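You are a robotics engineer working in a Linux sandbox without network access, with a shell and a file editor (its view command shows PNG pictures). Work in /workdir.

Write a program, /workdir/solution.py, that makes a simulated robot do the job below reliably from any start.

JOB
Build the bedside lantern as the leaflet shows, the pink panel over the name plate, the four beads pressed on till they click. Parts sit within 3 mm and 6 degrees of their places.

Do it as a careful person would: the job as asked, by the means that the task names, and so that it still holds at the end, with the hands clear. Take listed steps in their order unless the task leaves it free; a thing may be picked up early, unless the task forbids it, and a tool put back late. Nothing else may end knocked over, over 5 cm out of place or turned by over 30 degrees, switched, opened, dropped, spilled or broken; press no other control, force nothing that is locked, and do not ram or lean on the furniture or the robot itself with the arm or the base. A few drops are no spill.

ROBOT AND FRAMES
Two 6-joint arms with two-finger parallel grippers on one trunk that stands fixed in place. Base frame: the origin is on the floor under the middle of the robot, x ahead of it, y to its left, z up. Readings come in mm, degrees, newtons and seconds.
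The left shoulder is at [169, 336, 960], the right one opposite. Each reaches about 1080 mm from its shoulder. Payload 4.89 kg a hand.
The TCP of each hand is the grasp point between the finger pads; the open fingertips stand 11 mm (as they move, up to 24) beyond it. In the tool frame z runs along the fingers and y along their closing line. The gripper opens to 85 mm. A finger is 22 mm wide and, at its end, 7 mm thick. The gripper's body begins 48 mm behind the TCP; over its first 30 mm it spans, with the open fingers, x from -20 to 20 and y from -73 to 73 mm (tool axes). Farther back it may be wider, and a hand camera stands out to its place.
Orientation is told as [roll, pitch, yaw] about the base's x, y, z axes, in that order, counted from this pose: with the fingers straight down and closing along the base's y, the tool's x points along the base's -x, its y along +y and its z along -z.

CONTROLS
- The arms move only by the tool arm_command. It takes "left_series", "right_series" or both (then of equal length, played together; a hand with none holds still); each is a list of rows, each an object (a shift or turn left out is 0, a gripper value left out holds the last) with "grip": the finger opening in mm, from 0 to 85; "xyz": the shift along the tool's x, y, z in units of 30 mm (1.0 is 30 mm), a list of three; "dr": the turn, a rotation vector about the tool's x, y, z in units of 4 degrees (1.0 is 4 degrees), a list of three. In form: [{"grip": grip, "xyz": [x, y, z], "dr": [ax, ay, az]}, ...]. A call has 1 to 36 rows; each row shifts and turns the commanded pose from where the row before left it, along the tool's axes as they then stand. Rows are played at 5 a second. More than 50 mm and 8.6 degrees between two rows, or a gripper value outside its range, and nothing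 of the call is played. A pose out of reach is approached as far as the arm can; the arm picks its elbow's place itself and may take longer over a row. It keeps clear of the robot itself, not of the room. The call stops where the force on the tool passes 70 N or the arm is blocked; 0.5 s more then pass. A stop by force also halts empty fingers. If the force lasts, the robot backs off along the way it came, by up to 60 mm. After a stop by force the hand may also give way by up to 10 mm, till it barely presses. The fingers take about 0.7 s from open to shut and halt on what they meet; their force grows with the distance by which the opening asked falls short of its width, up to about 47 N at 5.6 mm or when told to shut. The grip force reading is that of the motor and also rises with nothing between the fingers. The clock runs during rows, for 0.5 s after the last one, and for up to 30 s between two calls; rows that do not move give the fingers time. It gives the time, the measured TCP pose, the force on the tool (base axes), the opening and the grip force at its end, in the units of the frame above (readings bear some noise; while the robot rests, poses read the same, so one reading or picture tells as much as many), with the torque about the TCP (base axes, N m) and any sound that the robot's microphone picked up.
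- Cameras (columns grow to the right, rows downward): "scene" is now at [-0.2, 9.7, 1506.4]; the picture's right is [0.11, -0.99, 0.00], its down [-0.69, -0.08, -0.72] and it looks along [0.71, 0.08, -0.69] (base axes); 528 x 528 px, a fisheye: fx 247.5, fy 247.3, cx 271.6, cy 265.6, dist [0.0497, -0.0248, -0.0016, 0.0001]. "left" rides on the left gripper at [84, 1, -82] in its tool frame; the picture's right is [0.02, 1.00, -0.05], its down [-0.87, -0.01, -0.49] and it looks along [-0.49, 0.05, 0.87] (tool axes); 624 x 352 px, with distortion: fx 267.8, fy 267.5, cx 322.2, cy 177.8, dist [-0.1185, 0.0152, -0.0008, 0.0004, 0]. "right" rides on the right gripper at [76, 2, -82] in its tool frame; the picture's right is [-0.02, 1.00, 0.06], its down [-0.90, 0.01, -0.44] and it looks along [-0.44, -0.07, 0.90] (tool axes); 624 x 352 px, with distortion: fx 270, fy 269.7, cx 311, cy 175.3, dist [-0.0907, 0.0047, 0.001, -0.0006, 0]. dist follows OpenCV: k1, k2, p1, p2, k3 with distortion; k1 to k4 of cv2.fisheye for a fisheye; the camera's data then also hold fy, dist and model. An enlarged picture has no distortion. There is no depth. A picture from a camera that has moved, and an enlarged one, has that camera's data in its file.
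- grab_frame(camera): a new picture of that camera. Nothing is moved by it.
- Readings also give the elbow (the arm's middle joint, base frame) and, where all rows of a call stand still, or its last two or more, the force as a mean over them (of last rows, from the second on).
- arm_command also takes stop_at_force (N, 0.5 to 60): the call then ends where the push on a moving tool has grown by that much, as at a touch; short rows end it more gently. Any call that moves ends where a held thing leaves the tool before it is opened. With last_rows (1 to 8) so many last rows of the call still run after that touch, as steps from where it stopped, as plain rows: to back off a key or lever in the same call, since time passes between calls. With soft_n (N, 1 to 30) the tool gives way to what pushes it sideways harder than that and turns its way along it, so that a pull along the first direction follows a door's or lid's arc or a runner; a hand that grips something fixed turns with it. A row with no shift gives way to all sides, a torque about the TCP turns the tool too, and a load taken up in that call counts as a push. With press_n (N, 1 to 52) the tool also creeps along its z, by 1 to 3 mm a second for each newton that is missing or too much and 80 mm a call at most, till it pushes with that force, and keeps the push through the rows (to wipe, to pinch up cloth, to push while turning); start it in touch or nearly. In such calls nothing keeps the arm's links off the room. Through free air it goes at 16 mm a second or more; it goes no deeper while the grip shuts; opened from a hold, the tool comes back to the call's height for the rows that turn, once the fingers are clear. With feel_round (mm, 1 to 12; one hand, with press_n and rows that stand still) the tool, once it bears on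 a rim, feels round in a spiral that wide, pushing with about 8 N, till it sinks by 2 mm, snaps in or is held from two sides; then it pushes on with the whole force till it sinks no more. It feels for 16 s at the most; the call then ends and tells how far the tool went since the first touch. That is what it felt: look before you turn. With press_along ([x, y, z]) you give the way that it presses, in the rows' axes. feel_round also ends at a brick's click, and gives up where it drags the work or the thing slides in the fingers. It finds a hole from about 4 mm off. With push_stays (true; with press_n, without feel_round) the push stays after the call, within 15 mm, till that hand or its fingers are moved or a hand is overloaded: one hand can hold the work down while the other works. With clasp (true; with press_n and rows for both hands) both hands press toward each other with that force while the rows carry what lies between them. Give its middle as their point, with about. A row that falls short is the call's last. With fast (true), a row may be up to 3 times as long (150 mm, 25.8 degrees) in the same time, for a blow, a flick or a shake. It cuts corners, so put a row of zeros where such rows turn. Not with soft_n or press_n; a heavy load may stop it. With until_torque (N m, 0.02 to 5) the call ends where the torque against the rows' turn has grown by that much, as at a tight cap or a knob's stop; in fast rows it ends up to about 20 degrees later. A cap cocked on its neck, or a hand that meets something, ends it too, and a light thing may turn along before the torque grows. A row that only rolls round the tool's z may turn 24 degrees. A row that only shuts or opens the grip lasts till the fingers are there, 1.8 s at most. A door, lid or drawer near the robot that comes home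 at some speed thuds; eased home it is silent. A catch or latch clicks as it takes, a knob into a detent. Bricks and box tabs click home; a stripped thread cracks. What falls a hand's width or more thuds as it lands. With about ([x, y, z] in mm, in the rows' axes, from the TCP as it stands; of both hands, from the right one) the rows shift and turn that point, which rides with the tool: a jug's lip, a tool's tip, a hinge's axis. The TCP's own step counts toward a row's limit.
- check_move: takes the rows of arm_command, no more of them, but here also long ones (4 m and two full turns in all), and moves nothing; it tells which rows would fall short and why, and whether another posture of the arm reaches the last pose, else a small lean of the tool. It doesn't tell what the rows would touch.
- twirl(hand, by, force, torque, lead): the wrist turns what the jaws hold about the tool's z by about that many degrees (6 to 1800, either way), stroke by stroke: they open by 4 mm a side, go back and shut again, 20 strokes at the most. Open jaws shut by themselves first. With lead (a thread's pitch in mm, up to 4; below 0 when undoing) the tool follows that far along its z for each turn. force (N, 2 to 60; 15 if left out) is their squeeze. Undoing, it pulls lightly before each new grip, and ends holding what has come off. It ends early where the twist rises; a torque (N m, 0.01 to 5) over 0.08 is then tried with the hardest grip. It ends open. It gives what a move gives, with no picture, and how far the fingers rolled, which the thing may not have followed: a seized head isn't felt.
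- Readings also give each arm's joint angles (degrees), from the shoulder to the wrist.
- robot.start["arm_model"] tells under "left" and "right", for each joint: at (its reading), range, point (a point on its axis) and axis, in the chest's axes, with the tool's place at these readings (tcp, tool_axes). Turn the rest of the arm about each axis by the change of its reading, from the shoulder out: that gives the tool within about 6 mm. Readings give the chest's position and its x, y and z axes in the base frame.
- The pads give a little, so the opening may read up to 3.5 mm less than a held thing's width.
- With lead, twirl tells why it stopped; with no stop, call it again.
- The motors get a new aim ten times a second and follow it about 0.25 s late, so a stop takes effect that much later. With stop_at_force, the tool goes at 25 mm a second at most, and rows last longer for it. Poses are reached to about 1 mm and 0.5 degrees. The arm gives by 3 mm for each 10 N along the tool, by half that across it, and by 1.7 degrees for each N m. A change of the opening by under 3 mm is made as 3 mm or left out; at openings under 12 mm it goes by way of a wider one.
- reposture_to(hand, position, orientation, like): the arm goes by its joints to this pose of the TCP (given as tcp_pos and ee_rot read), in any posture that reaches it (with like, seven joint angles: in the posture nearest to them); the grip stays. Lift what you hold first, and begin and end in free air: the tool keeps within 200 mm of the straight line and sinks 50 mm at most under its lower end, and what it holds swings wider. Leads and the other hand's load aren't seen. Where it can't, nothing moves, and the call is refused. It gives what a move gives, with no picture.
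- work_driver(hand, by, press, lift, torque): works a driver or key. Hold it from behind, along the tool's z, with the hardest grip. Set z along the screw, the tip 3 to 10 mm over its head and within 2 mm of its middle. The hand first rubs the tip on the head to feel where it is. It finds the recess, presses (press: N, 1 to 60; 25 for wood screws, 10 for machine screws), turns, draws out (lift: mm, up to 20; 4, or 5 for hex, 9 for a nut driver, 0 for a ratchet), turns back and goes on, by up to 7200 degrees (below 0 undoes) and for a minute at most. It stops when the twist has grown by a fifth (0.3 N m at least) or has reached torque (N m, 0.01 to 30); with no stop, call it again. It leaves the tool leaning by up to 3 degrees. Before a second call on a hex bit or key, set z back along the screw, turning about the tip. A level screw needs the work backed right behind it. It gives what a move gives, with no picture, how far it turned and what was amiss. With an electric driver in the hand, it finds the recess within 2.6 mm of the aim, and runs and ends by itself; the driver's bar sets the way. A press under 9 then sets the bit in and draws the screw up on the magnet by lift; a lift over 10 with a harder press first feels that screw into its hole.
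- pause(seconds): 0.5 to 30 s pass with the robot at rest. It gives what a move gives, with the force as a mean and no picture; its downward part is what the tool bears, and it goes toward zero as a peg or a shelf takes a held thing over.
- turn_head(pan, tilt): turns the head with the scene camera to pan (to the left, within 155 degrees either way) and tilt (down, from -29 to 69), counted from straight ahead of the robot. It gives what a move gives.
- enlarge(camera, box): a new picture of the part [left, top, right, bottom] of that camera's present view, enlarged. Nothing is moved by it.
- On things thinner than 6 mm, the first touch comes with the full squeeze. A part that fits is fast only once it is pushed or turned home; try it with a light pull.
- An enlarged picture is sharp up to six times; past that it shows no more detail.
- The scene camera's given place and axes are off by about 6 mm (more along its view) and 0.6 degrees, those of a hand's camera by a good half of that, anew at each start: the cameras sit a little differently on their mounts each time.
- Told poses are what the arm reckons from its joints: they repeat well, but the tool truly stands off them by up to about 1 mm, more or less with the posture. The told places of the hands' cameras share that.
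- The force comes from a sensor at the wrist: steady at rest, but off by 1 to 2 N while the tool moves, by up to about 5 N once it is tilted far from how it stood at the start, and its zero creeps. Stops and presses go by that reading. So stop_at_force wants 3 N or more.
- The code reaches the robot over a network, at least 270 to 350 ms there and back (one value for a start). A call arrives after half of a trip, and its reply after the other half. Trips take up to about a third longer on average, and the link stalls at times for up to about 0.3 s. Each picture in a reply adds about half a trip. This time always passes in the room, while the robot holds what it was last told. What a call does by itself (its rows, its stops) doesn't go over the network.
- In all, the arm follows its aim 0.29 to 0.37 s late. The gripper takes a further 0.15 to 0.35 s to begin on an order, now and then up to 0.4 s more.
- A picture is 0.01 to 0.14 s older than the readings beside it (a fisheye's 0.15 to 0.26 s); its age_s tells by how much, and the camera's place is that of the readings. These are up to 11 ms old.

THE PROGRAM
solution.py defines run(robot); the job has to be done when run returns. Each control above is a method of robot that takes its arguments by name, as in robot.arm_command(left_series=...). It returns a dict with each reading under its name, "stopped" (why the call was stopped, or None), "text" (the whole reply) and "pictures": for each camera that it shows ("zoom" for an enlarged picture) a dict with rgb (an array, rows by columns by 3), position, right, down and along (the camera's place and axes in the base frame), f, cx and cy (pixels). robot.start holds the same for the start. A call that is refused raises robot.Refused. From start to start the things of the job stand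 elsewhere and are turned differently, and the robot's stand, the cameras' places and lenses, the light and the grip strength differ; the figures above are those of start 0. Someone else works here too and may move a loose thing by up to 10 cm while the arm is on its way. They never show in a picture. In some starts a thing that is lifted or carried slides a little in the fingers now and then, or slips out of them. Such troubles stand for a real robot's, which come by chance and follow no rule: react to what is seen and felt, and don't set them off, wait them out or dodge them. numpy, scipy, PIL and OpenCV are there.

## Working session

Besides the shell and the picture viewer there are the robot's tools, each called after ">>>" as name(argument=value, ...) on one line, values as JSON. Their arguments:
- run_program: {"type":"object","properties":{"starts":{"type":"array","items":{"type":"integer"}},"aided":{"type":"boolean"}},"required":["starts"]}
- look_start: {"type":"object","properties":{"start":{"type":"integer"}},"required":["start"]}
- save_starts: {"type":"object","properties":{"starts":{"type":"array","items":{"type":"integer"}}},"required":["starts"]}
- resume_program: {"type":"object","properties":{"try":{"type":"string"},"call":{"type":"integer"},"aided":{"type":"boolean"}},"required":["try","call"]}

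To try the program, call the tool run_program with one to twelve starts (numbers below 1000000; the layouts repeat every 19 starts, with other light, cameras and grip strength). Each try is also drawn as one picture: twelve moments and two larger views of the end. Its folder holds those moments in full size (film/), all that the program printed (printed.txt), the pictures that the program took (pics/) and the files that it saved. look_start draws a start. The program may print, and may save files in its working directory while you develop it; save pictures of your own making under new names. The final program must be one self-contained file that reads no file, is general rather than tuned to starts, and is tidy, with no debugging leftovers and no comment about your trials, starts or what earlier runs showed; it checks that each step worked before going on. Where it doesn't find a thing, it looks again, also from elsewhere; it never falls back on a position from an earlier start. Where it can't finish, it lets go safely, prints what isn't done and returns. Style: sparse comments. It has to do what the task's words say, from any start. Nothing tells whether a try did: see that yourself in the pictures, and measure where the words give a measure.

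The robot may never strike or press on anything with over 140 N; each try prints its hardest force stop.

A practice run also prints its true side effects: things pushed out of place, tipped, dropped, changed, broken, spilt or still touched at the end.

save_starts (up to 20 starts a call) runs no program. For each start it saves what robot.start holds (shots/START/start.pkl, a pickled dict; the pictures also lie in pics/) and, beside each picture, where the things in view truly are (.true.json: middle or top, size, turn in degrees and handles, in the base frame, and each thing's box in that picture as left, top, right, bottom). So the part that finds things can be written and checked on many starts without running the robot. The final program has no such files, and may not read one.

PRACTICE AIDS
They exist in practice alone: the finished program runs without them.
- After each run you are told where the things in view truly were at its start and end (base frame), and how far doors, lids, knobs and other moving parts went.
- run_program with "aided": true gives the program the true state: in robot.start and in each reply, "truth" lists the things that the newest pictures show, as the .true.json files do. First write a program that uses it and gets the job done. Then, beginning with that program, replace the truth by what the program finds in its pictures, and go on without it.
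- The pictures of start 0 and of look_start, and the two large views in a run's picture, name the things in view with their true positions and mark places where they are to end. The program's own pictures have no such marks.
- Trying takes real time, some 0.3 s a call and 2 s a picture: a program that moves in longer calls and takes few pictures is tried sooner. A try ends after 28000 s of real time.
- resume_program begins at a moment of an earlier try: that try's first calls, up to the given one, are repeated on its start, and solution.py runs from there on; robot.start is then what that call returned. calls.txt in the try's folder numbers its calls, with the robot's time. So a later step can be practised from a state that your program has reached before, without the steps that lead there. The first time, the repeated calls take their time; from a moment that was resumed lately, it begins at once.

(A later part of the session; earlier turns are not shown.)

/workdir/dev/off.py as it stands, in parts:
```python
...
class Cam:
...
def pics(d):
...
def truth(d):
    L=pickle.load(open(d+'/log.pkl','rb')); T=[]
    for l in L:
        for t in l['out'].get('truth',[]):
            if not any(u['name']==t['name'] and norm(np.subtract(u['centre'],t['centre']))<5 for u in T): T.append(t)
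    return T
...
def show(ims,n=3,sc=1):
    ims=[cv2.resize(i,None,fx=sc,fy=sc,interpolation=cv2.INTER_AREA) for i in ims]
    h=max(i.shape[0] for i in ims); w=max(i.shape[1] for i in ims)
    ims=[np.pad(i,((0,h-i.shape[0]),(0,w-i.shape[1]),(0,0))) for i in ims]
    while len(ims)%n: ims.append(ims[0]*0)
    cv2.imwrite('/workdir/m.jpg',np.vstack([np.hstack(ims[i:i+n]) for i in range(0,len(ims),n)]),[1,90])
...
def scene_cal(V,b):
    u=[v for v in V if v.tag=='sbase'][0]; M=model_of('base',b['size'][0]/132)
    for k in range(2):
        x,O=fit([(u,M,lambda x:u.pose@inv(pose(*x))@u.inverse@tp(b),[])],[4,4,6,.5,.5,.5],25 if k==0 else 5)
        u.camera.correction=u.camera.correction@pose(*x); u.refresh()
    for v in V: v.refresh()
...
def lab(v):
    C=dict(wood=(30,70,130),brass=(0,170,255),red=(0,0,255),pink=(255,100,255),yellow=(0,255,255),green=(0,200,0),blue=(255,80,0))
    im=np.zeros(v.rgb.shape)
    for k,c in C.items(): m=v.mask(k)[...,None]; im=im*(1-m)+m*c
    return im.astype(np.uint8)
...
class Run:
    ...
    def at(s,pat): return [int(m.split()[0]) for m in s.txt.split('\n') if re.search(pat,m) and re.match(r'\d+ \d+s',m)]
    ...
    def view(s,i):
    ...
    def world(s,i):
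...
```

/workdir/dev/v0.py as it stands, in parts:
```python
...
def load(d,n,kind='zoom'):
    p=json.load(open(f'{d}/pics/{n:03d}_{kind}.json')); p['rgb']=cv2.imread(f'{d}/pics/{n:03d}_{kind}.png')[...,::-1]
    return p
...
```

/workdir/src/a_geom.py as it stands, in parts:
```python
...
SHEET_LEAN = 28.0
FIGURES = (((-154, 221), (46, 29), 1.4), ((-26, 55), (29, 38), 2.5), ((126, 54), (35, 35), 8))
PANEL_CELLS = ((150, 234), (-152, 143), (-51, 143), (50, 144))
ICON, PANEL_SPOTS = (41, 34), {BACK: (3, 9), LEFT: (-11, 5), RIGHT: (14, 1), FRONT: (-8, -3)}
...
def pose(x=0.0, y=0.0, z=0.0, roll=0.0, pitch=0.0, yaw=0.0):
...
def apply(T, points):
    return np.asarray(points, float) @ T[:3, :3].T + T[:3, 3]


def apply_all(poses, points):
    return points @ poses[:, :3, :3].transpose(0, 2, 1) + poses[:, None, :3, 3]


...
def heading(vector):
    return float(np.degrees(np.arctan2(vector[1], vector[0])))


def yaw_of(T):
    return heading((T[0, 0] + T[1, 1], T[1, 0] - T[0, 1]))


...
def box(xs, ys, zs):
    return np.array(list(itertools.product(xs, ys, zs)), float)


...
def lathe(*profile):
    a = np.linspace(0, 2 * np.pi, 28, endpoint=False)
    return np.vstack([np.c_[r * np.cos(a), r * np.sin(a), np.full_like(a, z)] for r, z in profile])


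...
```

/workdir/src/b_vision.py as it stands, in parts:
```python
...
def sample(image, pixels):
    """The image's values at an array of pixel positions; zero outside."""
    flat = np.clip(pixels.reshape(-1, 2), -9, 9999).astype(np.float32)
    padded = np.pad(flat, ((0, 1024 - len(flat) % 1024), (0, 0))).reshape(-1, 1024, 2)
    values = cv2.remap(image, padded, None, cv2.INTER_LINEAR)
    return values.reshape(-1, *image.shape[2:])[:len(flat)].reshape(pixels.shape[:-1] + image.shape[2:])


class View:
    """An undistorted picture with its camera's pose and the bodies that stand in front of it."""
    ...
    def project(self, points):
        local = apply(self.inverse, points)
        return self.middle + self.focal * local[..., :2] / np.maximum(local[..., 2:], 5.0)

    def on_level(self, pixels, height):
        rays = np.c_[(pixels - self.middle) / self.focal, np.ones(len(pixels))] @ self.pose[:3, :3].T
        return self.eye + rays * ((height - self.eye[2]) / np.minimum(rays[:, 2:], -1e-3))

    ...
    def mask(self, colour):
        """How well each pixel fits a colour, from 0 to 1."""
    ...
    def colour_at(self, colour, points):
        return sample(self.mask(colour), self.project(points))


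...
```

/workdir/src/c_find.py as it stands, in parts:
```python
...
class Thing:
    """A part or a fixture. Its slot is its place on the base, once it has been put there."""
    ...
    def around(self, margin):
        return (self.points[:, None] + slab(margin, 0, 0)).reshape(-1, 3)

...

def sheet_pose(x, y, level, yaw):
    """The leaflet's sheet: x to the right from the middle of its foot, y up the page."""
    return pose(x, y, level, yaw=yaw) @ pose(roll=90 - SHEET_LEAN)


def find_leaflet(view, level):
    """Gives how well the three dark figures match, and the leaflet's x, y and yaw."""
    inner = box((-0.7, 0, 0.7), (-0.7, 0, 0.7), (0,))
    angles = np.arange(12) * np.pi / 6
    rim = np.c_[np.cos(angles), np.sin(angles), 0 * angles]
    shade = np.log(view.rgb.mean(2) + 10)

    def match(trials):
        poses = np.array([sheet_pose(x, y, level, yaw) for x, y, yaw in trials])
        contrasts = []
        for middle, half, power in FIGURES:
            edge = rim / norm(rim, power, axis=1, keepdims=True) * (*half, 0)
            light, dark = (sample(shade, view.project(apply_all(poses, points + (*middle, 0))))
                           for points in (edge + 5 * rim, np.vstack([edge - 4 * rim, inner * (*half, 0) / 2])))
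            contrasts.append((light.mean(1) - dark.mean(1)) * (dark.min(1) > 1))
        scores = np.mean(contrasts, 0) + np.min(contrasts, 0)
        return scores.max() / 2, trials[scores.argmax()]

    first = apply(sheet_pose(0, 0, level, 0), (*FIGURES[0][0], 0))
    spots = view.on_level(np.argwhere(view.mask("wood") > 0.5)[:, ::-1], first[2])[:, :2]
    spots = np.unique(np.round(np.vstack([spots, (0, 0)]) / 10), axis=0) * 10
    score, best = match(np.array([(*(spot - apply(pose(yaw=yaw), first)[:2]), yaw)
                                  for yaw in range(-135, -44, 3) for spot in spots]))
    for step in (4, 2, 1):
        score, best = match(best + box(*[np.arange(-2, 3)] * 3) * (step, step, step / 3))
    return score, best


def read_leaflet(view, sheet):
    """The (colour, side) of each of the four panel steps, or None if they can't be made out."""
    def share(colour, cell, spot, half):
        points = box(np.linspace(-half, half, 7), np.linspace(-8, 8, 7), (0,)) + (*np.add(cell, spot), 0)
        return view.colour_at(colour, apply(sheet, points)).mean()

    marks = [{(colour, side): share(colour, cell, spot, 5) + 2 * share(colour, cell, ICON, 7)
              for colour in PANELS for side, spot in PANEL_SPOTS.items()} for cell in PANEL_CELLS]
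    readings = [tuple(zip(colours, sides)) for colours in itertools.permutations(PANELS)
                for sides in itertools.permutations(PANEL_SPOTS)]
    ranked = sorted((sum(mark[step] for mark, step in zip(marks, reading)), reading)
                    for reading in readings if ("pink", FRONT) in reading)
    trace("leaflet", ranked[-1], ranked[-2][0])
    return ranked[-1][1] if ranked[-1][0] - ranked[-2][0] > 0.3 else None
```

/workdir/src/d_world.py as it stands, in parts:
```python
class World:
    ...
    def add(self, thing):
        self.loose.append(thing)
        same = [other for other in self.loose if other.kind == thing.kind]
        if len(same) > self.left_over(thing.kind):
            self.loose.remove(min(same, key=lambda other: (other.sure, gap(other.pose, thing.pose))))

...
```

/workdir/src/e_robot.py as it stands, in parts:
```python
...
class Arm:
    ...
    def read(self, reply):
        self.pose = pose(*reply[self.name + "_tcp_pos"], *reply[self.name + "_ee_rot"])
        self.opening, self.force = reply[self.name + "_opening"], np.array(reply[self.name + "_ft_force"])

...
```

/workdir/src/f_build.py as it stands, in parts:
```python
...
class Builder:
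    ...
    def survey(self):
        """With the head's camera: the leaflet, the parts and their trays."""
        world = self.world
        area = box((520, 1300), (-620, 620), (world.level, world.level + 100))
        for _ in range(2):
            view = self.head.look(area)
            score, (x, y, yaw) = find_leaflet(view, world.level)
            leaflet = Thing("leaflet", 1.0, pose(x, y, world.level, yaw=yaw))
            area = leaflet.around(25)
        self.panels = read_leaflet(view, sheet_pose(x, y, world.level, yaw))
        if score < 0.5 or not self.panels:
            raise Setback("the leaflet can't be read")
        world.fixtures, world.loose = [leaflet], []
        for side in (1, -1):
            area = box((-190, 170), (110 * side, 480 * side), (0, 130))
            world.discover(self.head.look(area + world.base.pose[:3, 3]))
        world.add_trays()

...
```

```bash
cd /workdir && sed -n 290,350p src/f_build.py; cat dev/off.py; cat lg.sh ov.py dev/calls.py
```

```text
        return self.world.known(kind)

    # Fetching

    def opening_for(self, kind):
        return KINDS[kind].width * self.world.size + (10 if kind == "bead" else 16)

    def hover(self, kind, hand):
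        """Where the hand waits before it sets a part in, so that its camera sees the part and the place."""
        aside = {"candle": (25, 0, 35), "post": (25, 0, 55), "roof": (45, 0, 35), "bead": (8, 0, 26)}
        x, y, z = np.multiply(aside.get(kind, (0, 13, 142)), self.world.size)
        outward = -np.sign(apply(inv(hand), self.world.base.pose[:3, 3])[1])
        return pose(*apply(pose(yaw=yaw_of(hand)), (x, y * outward, z))) @ hand

    def grasps(self, thing):
        """Ways to hold a part, the plainest first: (handicap, the hand's pose in the part's frame)."""
        spec, size = KINDS[thing.kind], thing.size
        for lean in (0, 12, 24, 34, 42, 48, 56, 66, 90) if thing.fallen else (0, 12, 24):
            sine, cosine, depth = np.sin(np.radians(lean)), np.cos(np.radians(lean)), min(10, spec.height / 4)
            if tilt_of(thing.pose) > 45 and lean and thing.kind not in PANELS:
                depth = np.clip((spec.width * size / 2 - 1.5 - 11 * cosine) / sine, -1, depth)
            for (shift, higher), pitch in itertools.product(((0, 0), (4, 0), (-4, 0), (0, 5)), {-lean, lean}):
                height = spec.tips * size + higher + depth * cosine + 11 * sine
                yield (lean + 3 * abs(shift) + 6 * higher,
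                       pose(shift, 0, height, pitch=pitch) @ pose(z=tip_length(spec.width * size) - depth))

    def plan(self, kind, target):
        """The best hand, part and grip to bring a part of that kind to a pose, or None."""
        world, spec, plans = self.world, KINDS[kind], []
        fingers, shut = hand_model(self.opening_for(kind)), hand_model(spec.width * world.size)
        spins = [pose(yaw=spin) for spin in np.arange(0, 360, max(spec.symmetry, 15))]

        def cost(arm, hand, higher, cloud):
            if tilt_of(hand) > 64 or not arm.reaches(hand, higher) or lowest(shut, hand) < world.floor(hand[:3, 3]) - 1:
                return np.inf
            room = min(clearance([(fingers, hand)], cloud[norm(cloud[:, :2] - hand[:2, 3], axis=1) < 300]),
                       lowest(fingers[4:], hand) - world.floor(hand[:3, 3]))
            stretch, _, roll = arm.posture(higher)
            return (40 * np.clip(1 - room / 12, 0, 2) ** 2 + 200 * (room < 0.5) + abs(roll) / 40
                    + max(0, stretch - 770) / 4 + tilt_of(hand) ** 2 / 100) if room > -3 else np.inf

        def faces_in(hand):
            return kind == "post" and apply(inv(hand), world.base.pose[:3, 3])[0] > 0

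        for thing in world.known(kind):
            cloud, own = world.cloud(thing), []
            for handicap, grasp in self.grasps(thing):
                if own and min(plan.cost for plan in own) < 50 + handicap:
                    break
                for arm in self.measured:
                    taking = [cost(arm, hand, backed(hand, thing), cloud) for hand in thing.pose @ spins @ grasp]
                    if min(taking) == np.inf:
                        continue
                    setting = [cost(arm, hand, self.hover(kind, hand), cloud) + 12 * faces_in(hand)
                               for hand in target @ spins @ grasp]
                    total = handicap + min(taking) + min(setting) + norm(thing.middle - arm.root) / 15 - 35
                    own.append(Plan(total, arm, thing, spins[np.argmin(taking)], grasp, spins[np.argmin(setting)]))
            plans += [plan for plan in own if plan.cost < np.inf]
        return min(plans, key=lambda plan: plan.cost, default=None)

    def fetch(self, plan):
import sys,glob,pickle,json,time
for _f in sorted(glob.glob('/workdir/src/[a-y]_*.py')): exec(compile(open(_f).read(),_f,'exec'))
np.set_printoptions(precision=2,suppress=True,linewidth=170)
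class Cam:
    def __init__(s): s.correction=np.eye(4); s.gains=np.ones(3); s.hue_shift=0
def balance0(v):
    p=v.picture['rgb'][::4,::4].reshape(-1,3).astype(float); g=np.ones(3)
    for t in(.35,.2,.15):
        q=p/g; m=(np.ptp(q,axis=1)<t*q.max(1))&(q.max(1)>70)&(p.max(1)<245); g=np.median(p[m]/p[m].mean(1,keepdims=True),0)
    v.camera.gains=g/[1.025,1.02,.955]; v.refresh()
    h=v.hsv.reshape(-1,3); m=(h[:,0]<34)&(h[:,1]>.3)&(h[:,1]<.6)&(h[:,2]>.15); v.camera.hue_shift=np.median(h[m,0])-20; v.refresh()
def pics(d):
    L=pickle.load(open(d+'/log.pkl','rb')); fs=sorted(glob.glob(d+'/pics/*_zoom.png'),key=lambda f:int(f.split('/')[-1].split('_')[0])); out=[]; last=None
    cams={c:Cam() for c in('left','right','scene')}
    for l in L:
        if 'clock' in l['out']: last=l['out']
        if l['call']=='enlarge':
            f=fs[len(out)]; p=dict(l['out']['pictures']['zoom']); p['rgb']=cv2.imread(f)[...,::-1]
            c=l['args']['camera']; v=View(p,cams[c]); v.tag=l['tag']; v.file=f; v.name=c; v.read=last; v.truth=l['out'].get('truth'); out.append(v)
            if c!='scene':
                v.H=pose(*last[c+'_tcp_pos'],*last[c+'_ee_rot']); v.op=last[c+'_opening']; v.blockers=[(hand_model(v.op)[:7],v.H)]
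    done=set()
    for v in out:
        if v.name not in done and v.tag in('sbase','cal','base0','posts','bead'): balance0(v); done.add(v.name)
    for v in out: v.refresh()
    return out
def truth(d):
    L=pickle.load(open(d+'/log.pkl','rb')); T=[]
    for l in L:
        for t in l['out'].get('truth',[]):
            if not any(u['name']==t['name'] and norm(np.subtract(u['centre'],t['centre']))<5 for u in T): T.append(t)
    return T
def tp(t): return pose(t['centre'][0],t['centre'][1],t['foot_top_z'][0],yaw=t['yaw'])
def draw(v,ots,sc=1):
    im=cv2.resize(np.ascontiguousarray(v.rgb[...,::-1]*1.25).clip(0,255).astype(np.uint8),None,fx=sc,fy=sc,interpolation=cv2.INTER_CUBIC)
    for o,T in ots:
        if not len(o.points): continue
        ok=(abs(o.misses(T))<np.maximum(1.2,.5/o.grain))*o.trust if hasattr(o,'edges') else np.ones(len(o.points))
        for u,k in zip(v.project(apply(T,o.points)),ok):
            if abs(u).max()<3000: cv2.circle(im,tuple((((u+.5)*sc-.5)*16).astype(int).tolist()),14,(0,255,0) if k>.6 else (0,255,255) if k>.15 else (255,0,255),-1,cv2.LINE_AA,shift=4)
    return im
def show(ims,n=3,sc=1):
    ims=[cv2.resize(i,None,fx=sc,fy=sc,interpolation=cv2.INTER_AREA) for i in ims]
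    h=max(i.shape[0] for i in ims); w=max(i.shape[1] for i in ims)
    ims=[np.pad(i,((0,h-i.shape[0]),(0,w-i.shape[1]),(0,0))) for i in ims]
    while len(ims)%n: ims.append(ims[0]*0)
    cv2.imwrite('/workdir/m.jpg',np.vstack([np.hstack(ims[i:i+n]) for i in range(0,len(ims),n)]),[1,90])
def calib(V,h,B,s,tags=('cal',)):
    M=model_of('base',s); vs=[v for v in V if v.name==h and v.tag in tags]
    pl=lambda v:(lambda x:v.told@inv(pose(*x[:6]))@inv(v.told)@B@pose(*x[6:9],yaw=x[9])@scaling(1+x[10]))
    x,O=fit([(v,M,pl(v),[]) for v in vs],[3,3,4,.4,.4,.4,5,5,.3,3,.03],10)
    sup=[o.support(pl(v)(x)) for o,v in zip(O,vs)]
    vs[0].camera.correction=pose(*x[:6])
    for v in V:
        if v.name==h: v.refresh()
    return B@pose(*x[6:9],yaw=x[9]),s*(1+x[10]),x,sup
import os
if os.path.exists('/workdir/m.jpg'): os.remove('/workdir/m.jpg')
def trace(*a): print(*a)
def scene_cal(V,b):
    u=[v for v in V if v.tag=='sbase'][0]; M=model_of('base',b['size'][0]/132)
    for k in range(2):
        x,O=fit([(u,M,lambda x:u.pose@inv(pose(*x))@u.inverse@tp(b),[])],[4,4,6,.5,.5,.5],25 if k==0 else 5)
        u.camera.correction=u.camera.correction@pose(*x); u.refresh()
    for v in V: v.refresh()
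def kind_of(t):
    n=t['name']
    return n.split()[0] if n.endswith('panel') else n.split()[-1]
def err(th,T):
    c=[t for t in T if kind_of(t)==th.kind.split()[-1]]
    if not c: return None
    m=th.middle if th.kind in KINDS else th.pose[:3,3]
    t=min(c,key=lambda t:norm(t['centre']-m)); return m-t['centre'],wrap(yaw_of(th.pose)-t['yaw'],KINDS[th.kind].symmetry if th.kind in KINDS else 360)
def lab(v):
    C=dict(wood=(30,70,130),brass=(0,170,255),red=(0,0,255),pink=(255,100,255),yellow=(0,255,255),green=(0,200,0),blue=(255,80,0))
    im=np.zeros(v.rgb.shape)
    for k,c in C.items(): m=v.mask(k)[...,None]; im=im*(1-m)+m*c
    return im.astype(np.uint8)
import re
class Run:
    def __init__(s,d):
        s.d='/workdir/runs/'+d; s.L=pickle.load(open(s.d+'/log.pkl','rb')); s.txt=open(s.d+'/printed.txt').read()
        fs=sorted(glob.glob(s.d+'/pics/*_zoom.png'),key=lambda f:int(f.split('/')[-1].split('_')[0]))
        s.files=dict(zip([i for i,l in enumerate(s.L) if l['call']=='enlarge'],fs)); s.cams={}
    def at(s,pat): return [int(m.split()[0]) for m in s.txt.split('\n') if re.search(pat,m) and re.match(r'\d+ \d+s',m)]
    def pic(s,i):
        p=dict(s.L[i]['out']['pictures']['zoom']); p['rgb']=cv2.imread(s.files[i])[...,::-1]; return p
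    def view(s,i):
        l=s.L[i]; n=l['args']['camera']; c=Cam()
        if 'cam' in l: c.correction,c.gains,c.hue_shift=l['cam']
        else:
            if n not in s.cams:
                m=re.findall(r'adjust %s \[(.*?)\] \[(.*?)\]'%n,s.txt)[-1]; c.correction=pose(*map(float,m[0].split()),*map(float,m[1].split()))
                balance0(View(s.pic([j for j in s.files if s.L[j]['args']['camera']==n][n=='scene']),c)); s.cams[n]=c
            c=s.cams[n]
        v=View(s.pic(i),c); v.name=n; v.truth=[t for t in l['out'].get('truth',[]) if 'size' in t]; v.log=l
        if n!='scene':
            r=[x['out'] for x in s.L[:i] if 'clock' in x['out']][-1]; v.H=pose(*r[n+'_tcp_pos'],*r[n+'_ee_rot']); v.op=r[n+'_opening']; v.blockers=[(hand_model(v.op)[:7],v.H)]
        return v
    @property
    def size(s): return float(re.findall(r'adjust .*\] (\d\.\d{4}) ',s.txt)[-1])
    def world(s,i):
        w=s.L[i]['world']
        def T(d):
            if not d: return None
            t=Thing(d['kind'],d['size'],d['pose'].copy(),d['slot']); t.sure=d['sure']; t.fallen=d['fallen']; return t
        W=World(T(w['base'])); W.held=T(w['held']); W.in_hand=w['in_hand']
        for n in('fitted','loose','fixtures'): setattr(W,n,[T(d) for d in w[n]])
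        return W
#!/bin/bash
# lg.sh run from to [exclude]
awk -v a=$2 -v b=$3 '$1>=a && $1<=b && $2 ~ /s$/' /workdir/runs/$1/printed.txt | grep -v "${4:- found }" | sed 's/  */ /g; s/^\([0-9]*\) [0-9]*s/\1/; s/\[ /[/g; s/ \]/]/g' | cut -c1-${W:-170}
exec(open('/workdir/dev/off.py').read())
# ov.py ncols scale run call call ... run call ...
ims=[]
for a in sys.argv[3:]:
    if '_' in a: R=Run(a); name=a; continue
    i=max(j for j in R.files if j<=int(a)); v=R.view(i); im=draw(v,[])
    for P in v.log.get('ov',[]):
        for x,y,k in P:
            if max(abs(x),abs(y))<3000: cv2.circle(im,(int(x*16),int(y*16)),13,(0,255,0) if k>.6 else (0,255,255) if k>.15 else (255,0,255),-1,cv2.LINE_AA,shift=4)
    cv2.putText(im,name[4:]+' %d'%i,(3,14),0,.5,(255,255,0),1); ims.append(im)
show(ims,int(sys.argv[1]),float(sys.argv[2]))
import sys,pickle,numpy as np
L=pickle.load(open('/workdir/runs/'+sys.argv[1]+'/log.pkl','rb'))
for r in sys.argv[2:]:
  a,_,b=r.partition('-')
  for i in range(int(a),int(b or a)+1):
    l=L[i]; o=l['out']; k=l['args']
    if l['call']!='arm_command': print(i,l['call'],k.get('camera')); continue
    h='left' if 'left_series' in k else 'right'; rows=k[h+'_series']
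    print(i,'%.1f'%o['clock'],h[0],len(rows),np.round(np.sum([r.get('xyz',[0,0,0]) for r in rows],0)*30,1).tolist(),{a:b for a,b in k.items() if 'series' not in a} or '','->',o[h+'_tcp_pos'],o[h+'_ee_rot'],'F',o[h+'_ft_force'],'op',o[h+'_opening'],(o['stopped'] or '')[:18])
```

```bash
cd /workdir && cat dev/t9.py dev/t10.py dev/b4.py; ls runs; ls shots | head -50; df -h . | tail -1
```

```text
exec(open('/workdir/dev/off.py').read())
ims=[]
for n in (20,21,22,23,24,25,27,28,38,45):
    d=f'runs/006_start{n}'; V=pics(d); T=truth(d); b=[t for t in T if t['name'].endswith('base')][0]
    scene_cal(V,b); z=b['foot_top_z'][0]; t=time.time()
    w=[v for v in V if v.tag=='wide'][0]; v=[v for v in V if v.tag=='leaf'][0]
    r0=find_leaflet(w,z); sc,(x,y,yaw)=find_leaflet(v,z); F=sheet_pose(x,y,z,yaw)
    print(n,'%.2f'%r0[0],r0[1],'%.2f'%sc,np.array([x,y,yaw]),'%.1fs'%(time.time()-t)); read_leaflet(v,F)
    a,c=np.meshgrid(np.arange(-220,220.,.5),np.arange(300,0.,-.5))
    ims.append((sample(v.rgb,v.project(apply(F,np.stack([a,c,0*a],-1))))[...,::-1]*1.4).clip(0,255))
im=np.mean(ims,0).astype(np.uint8).copy(); im2=ims[4].astype(np.uint8).copy()
P=lambda a,b:(int((a+220)*2),int((300-b)*2))
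for i in(im,im2):
  for c in PANEL_CELLS:
    for sp,h in [(s,5) for s in PANEL_SPOTS.values()]+[(ICON,7)]:
        q=np.add(c,sp); cv2.rectangle(i,P(q[0]-h,q[1]-8),P(q[0]+h,q[1]+8),(255,255,0),1)
  for m,h,p in FIGURES:
    for a in np.arange(24)*np.pi/12:
        r=np.array([np.cos(a),np.sin(a)]); cv2.circle(i,P(*(r/norm(r,p)*h+m)),2,(0,255,0),-1)
show([im,im2],2)
exec(open('/workdir/dev/off.py').read())
LOG=[]
def trace(*a): LOG.append(a)
for n in (20,21,22,23,24,25,27,28,38,45):
    d=f'runs/006_start{n}'; V=pics(d); T=truth(d); b=[t for t in T if t['name'].endswith('base')][0]
    scene_cal(V,b); z=b['foot_top_z'][0]
    w=[v for v in V if v.tag=='wide'][0]; sc,(x,y,yaw)=find_leaflet(w,z)
    t0=time.time(); G=guesses(w,'base',1.0,standing('base'),740,4)
    #,[('%.2f'%s,int(norm(g.middle-b['centre']))) for s,g in G],'%.1fs'%(time.time()-t0))
    for h in('left','right'): B,s,_,_=calib(V,h,tp(b),b['size'][0]/132)
    for tags in(('sposts','spanels'),('over',)):
        W=World(Thing('base',s,tp(b))); W.fixtures.append(Thing('leaflet',1,pose(x,y,z,yaw=yaw))); t0=time.time(); LOG.clear()
        for v in V:
            if v.tag in tags: W.discover(v)
        W.add_trays()
        E=[(th.kind,err(th,T)) for th in W.loose+W.fixtures[1:]]
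        print(n,tags[0],'%.1fs'%(time.time()-t0),'missing',W.missing(),'bad',[(k,e[0][:2].round(0).tolist(),round(e[1])) for k,e in E if e and (norm(e[0][:2])>7 or abs(e[1])>(5 if k!='post' else 50))],'weak',[(a[1],a[3].split()[-1]) for a in LOG if float(a[3].split()[-1])<.75])
exec(open('/workdir/dev/off.py').read())
ims=[]; E_=[]
for d in sorted(glob.glob('runs/008*')):
    R=Run(d[5:]); s=R.size; f=R.at('fetch bead'); seen=set()
    for i in [i for i in R.at(' seen ') if i>f[0]]:
        v=R.view(i); t=min([t for t in v.truth if 'bead' in t['name']],key=lambda t:norm(v.H[:2,3]-t['centre'][:2]))
        if tuple(t['centre']) in seen or t['tilt']>5: continue
        seen.add(tuple(t['centre']))
        out=[]
        for dx,dy in((2,1),(-2,-1)):
            th=Thing('bead',s,pose(dx,dy)@tp(t)); r=th.refit([v],[],4,0.5); out.append(np.r_[th.pose[:3,3]-tp(t)[:3,3],r[1]])
        print(d[9:],i,*out)
        o=Outline(v,*th.body); o.snap(th.pose,.6); c=v.project(th.middle).astype(int)
        ims.append(draw(v,[(o,th.pose)])[max(c[1]-110,0):c[1]+110,c[0]-100:c[0]+100])
show(ims[:18],6)
002_start0
003_start1
003_start19
003_start26
003_start5
004_start4
005_start4
006_start20
006_start21
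006_start22
006_start23
006_start24
006_start25
006_start27
006_start28
006_start38
006_start45
007_start0
007_start1
007_start6
008_start1
008_start12
008_start13
008_start14
008_start16
008_start6
009_start13
010_start3
010_start7
010_start8
0
1
10
11
12
13
14
15
16
17
18
2
3
4
5
6
7
8
9
/dev/vda        252G  1.9G   80G   3% /
```

View /workdir/start0/pics/000_scene.png

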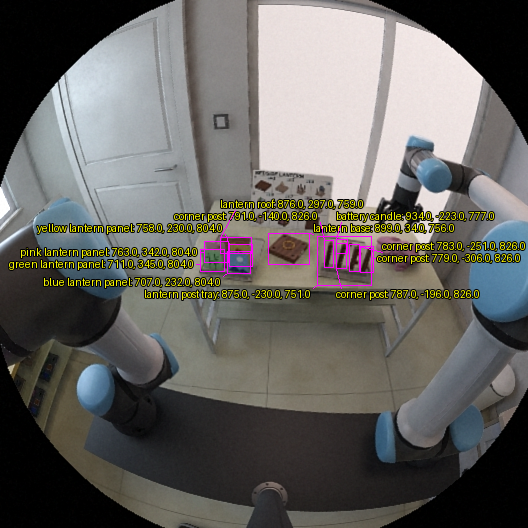

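```bash
cd /workdir && ./lg.sh 010_start7 0 60 | head -40; cat > dev/t11.py <<'EOF'
exec(open('/workdir/dev/off.py').read())
# collects rectified leaflets from runs >= 008
import pickle
out=[]
for d in sorted(glob.glob('runs/0*')):
    n=int(d[5:8])
    if n<8 or not os.path.exists(d+'/log.pkl'): continue
    R=Run(d[5:])
    for i in R.at(r' leaflet '):
        try: v=R.view(i)
        except Exception as e: print(d,i,e); continue
        z=R.L[i]['world']['level'] if 'world' in R.L[i] else float(re.findall(r'adjust .*\[ *\S+ +\S+ +(\S+) *\] \d\.\d{4}',R.txt)[-1])
        sc,(x,y,yaw)=find_leaflet(v,z); out.append((d[5:]+':%d'%i,v.picture,vars(v.camera),sheet_pose(x,y,z,yaw),sc))
for n in (20,21,22,23,24,25,27,28,38,45):
    d=f'runs/006_start{n}'; V=pics(d); T=truth(d); b=[t for t in T if t['name'].endswith('base')][0]
    scene_cal(V,b); z=b['foot_top_z'][0]; v=[v for v in V if v.tag=='leaf'][0]
    sc,(x,y,yaw)=find_leaflet(v,z); out.append((d[5:],v.picture,vars(v.camera),sheet_pose(x,y,z,yaw),sc))
pickle.dump(out,open('/tmp/leaf.pkl','wb')); print([(o[0],round(o[4],2)) for o in out])
EOF
python3 dev/t11.py
```

```text
6 base [660. 222. 740.] 1.04 [1.13 6.46 -1.25 -0.] 0.3449750712083787 0.018976377371029977
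7 base [666. 216. 740.] 0.96 [-1.68 4.3 -1.37 -0.03] 0.2740567423607949 0.0
8 base [672. 234. 740.] 0.88 [-4.66 3.77 6.02 0.05] 0.25995451716913115 0.0
9 base [600. -78. 740.] 1.12 [-3.17 0.14 -1.95 -0.03] 0.9733168464786601 0.7613281147046522
11 leaflet (4.564273, (('blue', 180), ('green', 270), ('yellow', 90), ('pink', 0))) 3.7358298
21 adjust right [-2.2 4.45 -0.] [-0.16 0.06 -0.07] [599.63 -84.03 736.18] 1.0814 [0.97 0.94 0.92 0.97]
23 rise -1.355805957709208
32 adjust right [-2.3 3.5 2.48] [-0.18 0.1 -0.49] [599.81 -83.94 734.82] 1.0778 [0.97 0.93 0.91 0.97 0.95 0.92 0.91 0.89]
32 plate [(-0.09603806, 90), (-0.05027302, 180), (-0.019030988, 270), (0.8749141, 0)]
33 adjust scene [1.54 0.6 13.62] [-0.1 0.29 0.24] [599.81 -83.94 734.82] 1.0778 [0.97]
35 leaflet (3.5420675, (('blue', 180), ('green', 270), ('yellow', 90), ('pink', 0))) 3.4743557
35 SETBACK the leaflet can't be read
37 base [660. 216. 734.82] 1.04 [0.06 2.23 -1.54 -0.01] 0.3469085874016752 0.019664946274879653
38 base [666. 204. 734.82] 0.96 [4.22 3.94 -1.97 -0.01] 0.27964614833862045 0.0
39 base [654. 216. 734.82] 1.12 [1.22 -3.46 -1.58 -0.08] 0.34731058321662783 0.01877679236424275
40 base [600. -84. 734.82] 1.12 [-0.47 -0. -2.3 -0.04] 0.976217691843031 0.7899165773256258
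42 leaflet (3.5428205, (('blue', 180), ('green', 270), ('yellow', 90), ('pink', 0))) 3.463887
42 SETBACK the leaflet can't be read
44 base [660. 216. 734.82] 1.04 [0.05 2.24 -1.51 -0.01] 0.34443811638876026 0.02178254873993305
45 base [666. 204. 734.82] 0.96 [3.3 2.88 -1.68 -0.02] 0.25580623952242043 0.0
46 base [654. 216. 734.82] 1.12 [1.21 -3.4 -1.57 -0.08] 0.3502815096648698 0.02063290201700651
47 base [600. -84. 734.82] 1.12 [-0.48 -0. -2.3 -0.04] 0.9752249121665955 0.7808554578911174
49 leaflet (3.5420904, (('blue', 180), ('green', 270), ('yellow', 90), ('pink', 0))) 3.4527998
49 SETBACK the leaflet can't be read
51 base [660. 216. 734.82] 1.04 [0.11 2.16 -1.63 -0.01] 0.34095255013593695 0.03210138262082369
52 base [666. 204. 734.82] 0.96 [1.8 0.86 -1.61 -0.05] 0.25658347974863965 0.0
53 base [654. 216. 734.82] 1.12 [1.23 -3.42 -1.59 -0.08] 0.3447724583222694 0.0243266836190835
54 base [600. -84. 734.82] 1.12 [-0.48 -0. -2.3 -0.04] 0.977293806037668 0.7838098156181249
56 leaflet (3.506339, (('blue', 180), ('green', 270), ('yellow', 90), ('pink', 0))) 3.4355445
56 SETBACK the leaflet can't be read
56 END [] []
[('008_start1:8', np.float32(1.04)), ('008_start1:32', np.float32(1.05)), ('008_start12:8', np.float32(0.85)), ('008_start12:33', np.float32(0.99)), ('008_start13:8', np.float32(1.0)), ('008_start13:33', np.float32(1.01)), ('008_start14:8', np.float32(0.98)), ('008_start14:32', np.float32(0.98)), ('008_start16:9', np.float32(0.97)), ('008_start16:34', np.float32(0.99)), ('008_start6:8', np.float32(0.95)), ('008_start6:33', np.float32(0.95)), ('010_start3:8', np.float32(0.97)), ('010_start3:32', np.float32(1.02)), ('010_start7:11', np.float32(0.97)), ('010_start7:35', np.float32(0.82)), ('010_start7:35', np.float32(0.82)), ('010_start7:42', np.float32(0.82)), ('010_start7:42',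 np.float32(0.82)), ('010_start7:49', np.float32(0.82)), ('010_start7:49', np.float32(0.82)), ('010_start7:56', np.float32(0.82)), ('010_start7:56', np.float32(0.82)), ('010_start8:8', np.float32(0.93)), ('010_start8:33', np.float32(0.93)), ('010_start8:60', np.float32(0.95)), ('010_start8:85', np.float32(0.93)), ('006_start20', np.float32(0.97)), ('006_start21', np.float32(0.92)), ('006_start22', np.float32(1.06)), ('006_start23', np.float32(0.98)), ('006_start24', np.float32(0.98)), ('006_start25', np.float32(0.96)), ('006_start27', np.float32(0.44)), ('006_start28', np.float32(0.97)), ('006_start38', np.float32(0.99)), ('006_start45', np.float32(1.01))]
```

```bash
cd /workdir && cat > dev/t12.py <<'EOF'
exec(open('/workdir/dev/off.py').read())
D=pickle.load(open('/tmp/leaf.pkl','rb')); ims=[]
for name,p,c,F,sc in D:
    if name not in sys.argv[1:]: continue
    sys.argv.remove(name)
    cam=Cam(); vars(cam).update(c); v=View(p,cam)
    a,c=np.meshgrid(np.arange(-220,220.,.7),np.arange(300,0.,-.7))
    px=v.project(apply(F,np.stack([a,c,0*a],-1)))
    P=lambda a,b:(int((a+220)/.7),int((300-b)/.7))
    for im in ((sample(v.rgb,px)[...,::-1]*1.4).clip(0,255).astype(np.uint8).copy(), sample(lab(v),px).copy()):
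        for c in PANEL_CELLS:
            for sp,h in [(s,5) for s in PANEL_SPOTS.values()]+[(ICON,7)]:
                q=np.add(c,sp); cv2.rectangle(im,P(q[0]-h,q[1]-8),P(q[0]+h,q[1]+8),(255,255,0),1)
        for m,h,p in FIGURES:
            for a in np.arange(24)*np.pi/12:
                r=np.array([np.cos(a),np.sin(a)]); cv2.circle(im,P(*(r/norm(r,p)*h+m)),1,(0,255,0),-1)
        ims.append(im)
show(ims,2)
EOF
python3 dev/t12.py 010_start7:11 010_start7:35 006_start27
```

```text
(no output)
```

View /workdir/m.jpg

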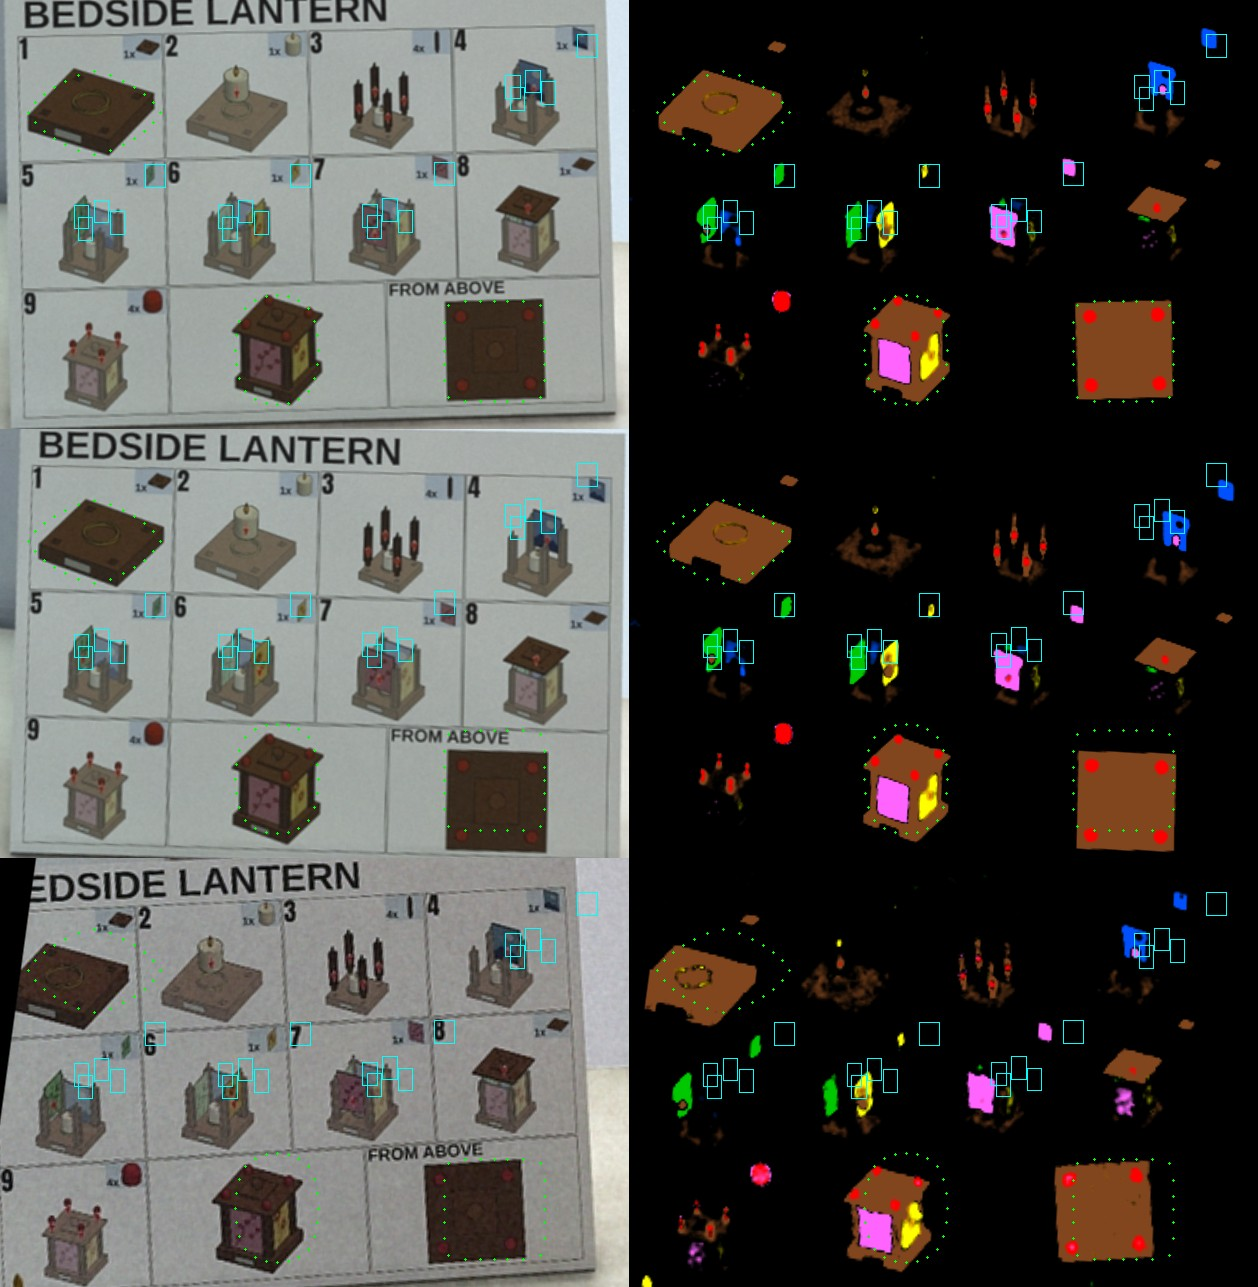

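```bash
cd /workdir && cp -r src src_010 && python3 - <<'EOF'
import re
p='src/c_find.py'; s=open(p).read()
a=s.index('def sheet_pose'); 
new='''def find_leaflet(view, level):
    """Gives how well its three dark figures match, the leaflet's pose and the map from its page to space."""
    lean, shade = pose(roll=90 - SHEET_LEAN), np.log(view.rgb.mean(2) + 10)
    middles = np.array([(*middle, 0) for middle, _, _ in FIGURES], float)
    standing_at, rim = apply(lean, middles), lathe((1, 0))[::2]

    def match(pages):
        contrasts = []
        for middle, (_, half, power) in zip(middles, FIGURES):
            edge = rim / norm(rim, power, axis=1, keepdims=True) * (*half, 0)
            light, dark = (sample(shade, view.project(apply_all(pages, points + middle)))
                           for points in (edge + 5 * rim, np.vstack([edge - 4 * rim, edge[::2] / 3])))
            contrasts.append((light.mean(1) - dark.mean(1)) * (dark.min(1) > 1))
        return (np.mean(contrasts, 0) + np.min(contrasts, 0)) / 2

    def centred(page, middle, half):
        window = box(*[np.linspace(-1.25, 1.25, 31)] * 2, (0,)) * (*half, 0)
        for _ in range(6):
            wood = view.colour_at("wood", apply(page, window + middle)) + 1e-6
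            middle = middle + wood @ window / wood.sum()
        return middle

    spots = view.on_level(np.argwhere(view.mask("wood") > 0.5)[:, ::-1], level + standing_at[0, 2])[:, :2]
    spots = np.unique(np.round(np.vstack([spots, (0, 0)]) / 10), axis=0) * 10
    trials = np.array([pose(*spot, level, yaw=yaw) for yaw in range(-135, -44, 3) for spot in spots])
    trials = trials @ pose(*-standing_at[0, :2])
    T = trials[match(trials @ lean).argmax()]
    for _ in range(3):
        page = T @ lean
        found = apply(page, [centred(page, middle, half) for middle, (_, half, _) in zip(middles, FIGURES)])
        page[:3, [0, 1, 3]] = np.linalg.solve(middles + (0, 0, 1), found).T
        actual = view.on_level(view.project(found), level + standing_at[:, 2:])
        meant, seen = (points[:, :2] @ (1, 1j) for points in (standing_at, actual))
        turn = np.angle(seen @ (meant - meant.mean()).conj(), deg=True)
        T = pose(*actual.mean(0), yaw=turn) @ pose(*-standing_at.mean(0))
    return match(page[None])[0], T, page


'''
b=s.index('def read_leaflet')
s=s[:a]+new+s[b:].replace('def read_leaflet(view, sheet)','def read_leaflet(view, page)').replace('apply(sheet, points)','apply(page, points)')
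open(p,'w').write(s)
p='src/f_build.py'; s=open(p).read()
s=s.replace('''            score, (x, y, yaw) = find_leaflet(view, world.level)
            leaflet = Thing("leaflet", 1.0, pose(x, y, world.level, yaw=yaw))
            area = leaflet.around(25)
        self.panels = read_leaflet(view, sheet_pose(x, y, world.level, yaw))
''','''            score, T, page = find_leaflet(view, world.level)
            leaflet = Thing("leaflet", 1.0, T)
            area = leaflet.around(25)
        self.panels = read_leaflet(view, page) or self.panels
''')
open(p,'w').write(s)
EOF
cat > dev/t12.py <<'EOF'
exec(open('/workdir/dev/off.py').read())
D=pickle.load(open('/tmp/leaf.pkl','rb')); ims=[]; L=[]; seen=set()
def trace(*a): global M; M=a[1][0]-a[2]
for name,p,c,F,sc in D:
    if name in seen: continue
    seen.add(name)
    cam=Cam(); vars(cam).update(c); v=View(p,cam); t=time.time()
    sc,T,G=find_leaflet(v,F[2,3]); r=read_leaflet(v,G)
    print(name,'%.2f'%sc,(inv(T@pose(roll=62))@G)[:2,[0,1]].ravel(),'dyaw %.1f'%(yaw_of(T)-heading(F[:2,0])),'%.2f'%M,r and ''.join(a[0]+str(b//90) for a,b in r),'%.1fs'%(time.time()-t))
    a,c=np.meshgrid(np.arange(-220,220.,.7),np.arange(300,0.,-.7))
    px=v.project(apply(G,np.stack([a,c,0*a],-1)))
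    ims.append(sample(v.rgb,px)[...,::-1]*1.4); L.append(sample(lab(v),px))
P=lambda a,b:(int((a+220)/.7),int((300-b)/.7))
ims=[np.mean(x,0).clip(0,255).astype(np.uint8).copy() for x in(ims,L)]
for im in ims:
    for c in PANEL_CELLS:
        for sp,h in [(s,5) for s in PANEL_SPOTS.values()]+[(ICON,7)]:
            q=np.add(c,sp); cv2.rectangle(im,P(q[0]-h,q[1]-8),P(q[0]+h,q[1]+8),(255,255,0),1)
    for m,h,p in FIGURES:
        for a in np.arange(24)*np.pi/12:
            r=np.array([np.cos(a),np.sin(a)]); cv2.circle(im,P(*(r/norm(r,p)*h+m)),1,(0,255,0),-1)
show(ims,2)
EOF
python3 dev/t12.py
```

```text
008_start1:8 0.92 [ 0.99 -0.01 -0.02  0.97] dyaw 0.0 0.62 g2b3y1p0 0.2s
008_start1:32 0.90 [ 0.99 -0.01 -0.02  0.97] dyaw 0.1 0.68 g2b3y1p0 0.2s
008_start12:8 0.71 [ 0.99 -0.01 -0.02  0.96] dyaw -4.5 0.49 b2g3y1p0 0.2s
008_start12:33 0.72 [ 0.99 -0.01 -0.02  0.96] dyaw -0.2 0.53 b2g3y1p0 0.2s
008_start13:8 0.92 [ 0.99 -0.02 -0.01  0.98] dyaw -0.0 0.71 g2b3y1p0 0.2s
008_start13:33 0.92 [ 0.99 -0.02 -0.02  0.97] dyaw -0.1 0.67 g2b3y1p0 0.2s
008_start14:8 0.78 [ 0.99 -0.01 -0.02  0.97] dyaw -0.1 0.63 b2g3y1p0 0.2s
008_start14:32 0.79 [ 0.99 -0.02 -0.02  0.97] dyaw -0.1 0.63 b2g3y1p0 0.2s
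008_start16:9 0.82 [ 0.99 -0.02 -0.01  0.98] dyaw -0.3 0.53 b2g3y1p0 0.2s
008_start16:34 0.82 [ 0.99 -0.02 -0.01  0.98] dyaw -0.0 0.49 b2g3y1p0 0.2s
008_start6:8 0.77 [ 0.99 -0.01 -0.02  0.97] dyaw -0.1 0.63 b2g3y1p0 0.2s
008_start6:33 0.77 [ 1.   -0.01 -0.02  0.97] dyaw -0.1 0.66 b2g3y1p0 0.2s
010_start3:8 0.89 [ 0.98 -0.01 -0.02  0.96] dyaw -0.2 0.61 g2b3y1p0 0.2s
010_start3:32 0.92 [ 0.98 -0.02 -0.02  0.97] dyaw -0.0 0.65 g2b3y1p0 0.2s
010_start7:11 0.78 [ 1.   -0.02 -0.02  0.98] dyaw -0.2 0.63 b2g3y1p0 0.1s
010_start7:35 0.76 [ 0.99 -0.02 -0.02  0.97] dyaw -4.8 0.66 b2g3y1p0 0.1s
010_start7:42 0.77 [ 0.99 -0.02 -0.02  0.97] dyaw -4.8 0.65 b2g3y1p0 0.1s
010_start7:49 0.77 [ 0.99 -0.02 -0.02  0.97] dyaw -4.7 0.67 b2g3y1p0 0.1s
010_start7:56 0.76 [ 0.99 -0.02 -0.02  0.97] dyaw -4.8 0.67 b2g3y1p0 0.1s
010_start8:8 0.77 [ 0.99 -0.01 -0.02  0.97] dyaw -0.2 0.66 b2g3y1p0 0.2s
010_start8:33 0.74 [ 0.99 -0.01 -0.02  0.96] dyaw -0.0 0.68 b2g3y1p0 0.2s
010_start8:60 0.76 [ 0.99 -0.01 -0.02  0.97] dyaw -0.2 0.68 b2g3y1p0 0.2s
010_start8:85 0.75 [ 0.99 -0.01 -0.02  0.97] dyaw -0.3 0.65 b2g3y1p0 0.2s
006_start20 0.87 [ 1.   -0.01 -0.02  0.97] dyaw -0.1 0.63 g2b3y1p0 0.3s
006_start21 0.75 [ 1.   -0.01 -0.02  0.96] dyaw 0.0 0.68 b2g3y1p0 0.3s
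006_start22 0.95 [ 0.98 -0.01 -0.02  0.97] dyaw -0.1 0.65 g2b3y1p0 0.3s
006_start23 0.88 [ 0.99 -0.02 -0.02  0.97] dyaw -0.3 0.55 g2b3y1p0 0.3s
006_start24 0.73 [ 1.   -0.02 -0.02  0.97] dyaw -0.2 0.64 b2g3y1p0 0.2s
006_start25 0.72 [ 0.99 -0.   -0.03  0.95] dyaw -0.1 0.61 b2g3y1p0 0.2s
006_start27 0.33 [ 0.99 -0.   -0.02  0.97] dyaw 2.9 0.73 b2g3y1p0 0.3s
006_start28 0.89 [ 0.99 -0.01 -0.02  0.97] dyaw -0.8 0.55 g2b3y1p0 0.3s
006_start38 0.69 [ 1.   -0.01 -0.02  0.96] dyaw -0.4 0.62 b2g3y1p0 0.3s
006_start45 0.72 [ 1.   -0.01 -0.02  0.97] dyaw -0.5 0.64 b2g3y1p0 0.3s
```

View /workdir/m.jpg

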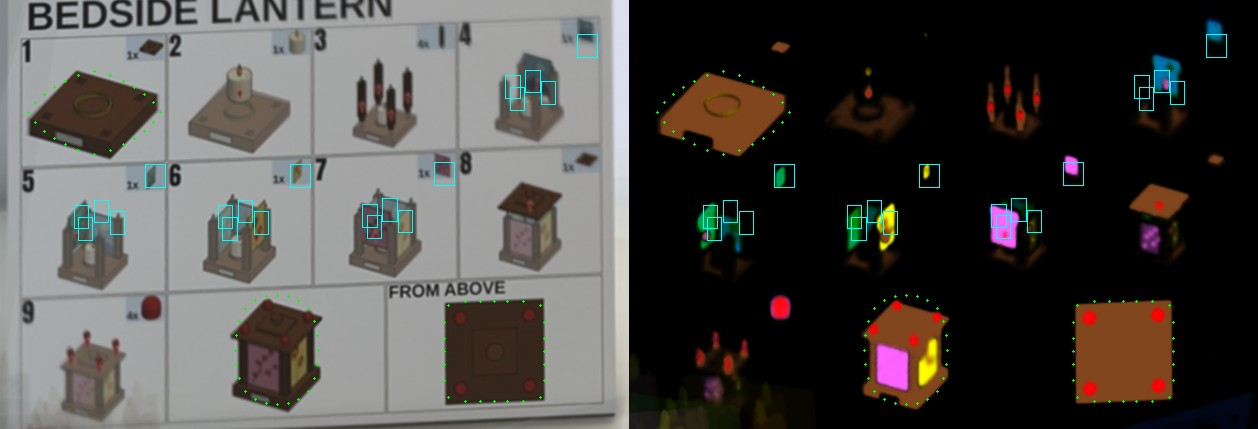

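```bash
cd /workdir && python3 - <<'EOF'
p='src/a_geom.py'; s=open(p).read()
s=s.replace("FIGURES = (((-154, 221), (46, 29), 1.4), ((-26, 55), (29, 38), 2.5), ((126, 54), (35, 35), 8))","FIGURES = (((-152, 225), (45, 29), 1.3), ((-26, 56), (29, 37), 2.5), ((124, 50), (34, 35), 8))")
s=s.replace("PANEL_CELLS = ((150, 234), (-152, 143), (-51, 143), (50, 144))","PANEL_CELLS = ((150, 234), (-150, 146), (-50, 146), (50, 146))")
open(p,'w').write(s)
EOF
sed -i 's/\.7)/.5)/g; s#/\.7#/.5#g' dev/t12.py; python3 dev/t12.py | awk 'NR%3==0'
```

```text
008_start12:8 0.86 [ 1.    0.01 -0.02  0.96] dyaw -1.7 0.72 b2g3y1p0 0.2s
008_start13:33 0.91 [ 1.01  0.02 -0.02  0.97] dyaw 2.9 0.90 g2b3y1p0 0.2s
008_start16:9 0.91 [ 1.01  0.01 -0.01  0.98] dyaw 2.3 0.74 b2g3y1p0 0.2s
008_start6:33 0.86 [ 1.    0.02 -0.02  0.97] dyaw 2.4 0.89 b2g3y1p0 0.1s
010_start7:11 0.87 [ 1.02  0.01 -0.01  0.98] dyaw 2.7 0.93 b2g3y1p0 0.1s
010_start7:49 0.84 [ 1.01  0.02 -0.02  0.97] dyaw -1.8 0.98 b2g3y1p0 0.1s
010_start8:33 0.83 [ 1.01  0.02 -0.02  0.96] dyaw 2.8 0.90 b2g3y1p0 0.2s
006_start20 0.91 [ 1.01  0.02 -0.02  0.97] dyaw 2.8 0.89 g2b3y1p0 0.2s
006_start23 0.91 [ 1.01  0.01 -0.02  0.97] dyaw 2.6 0.82 g2b3y1p0 0.3s
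006_start27 0.34 [ 1.01  0.03 -0.02  0.97] dyaw 5.7 0.71 b2g3y1p0 0.2s
006_start45 0.85 [ 1.01  0.01 -0.02  0.97] dyaw 2.3 0.86 b2g3y1p0 0.3s
```

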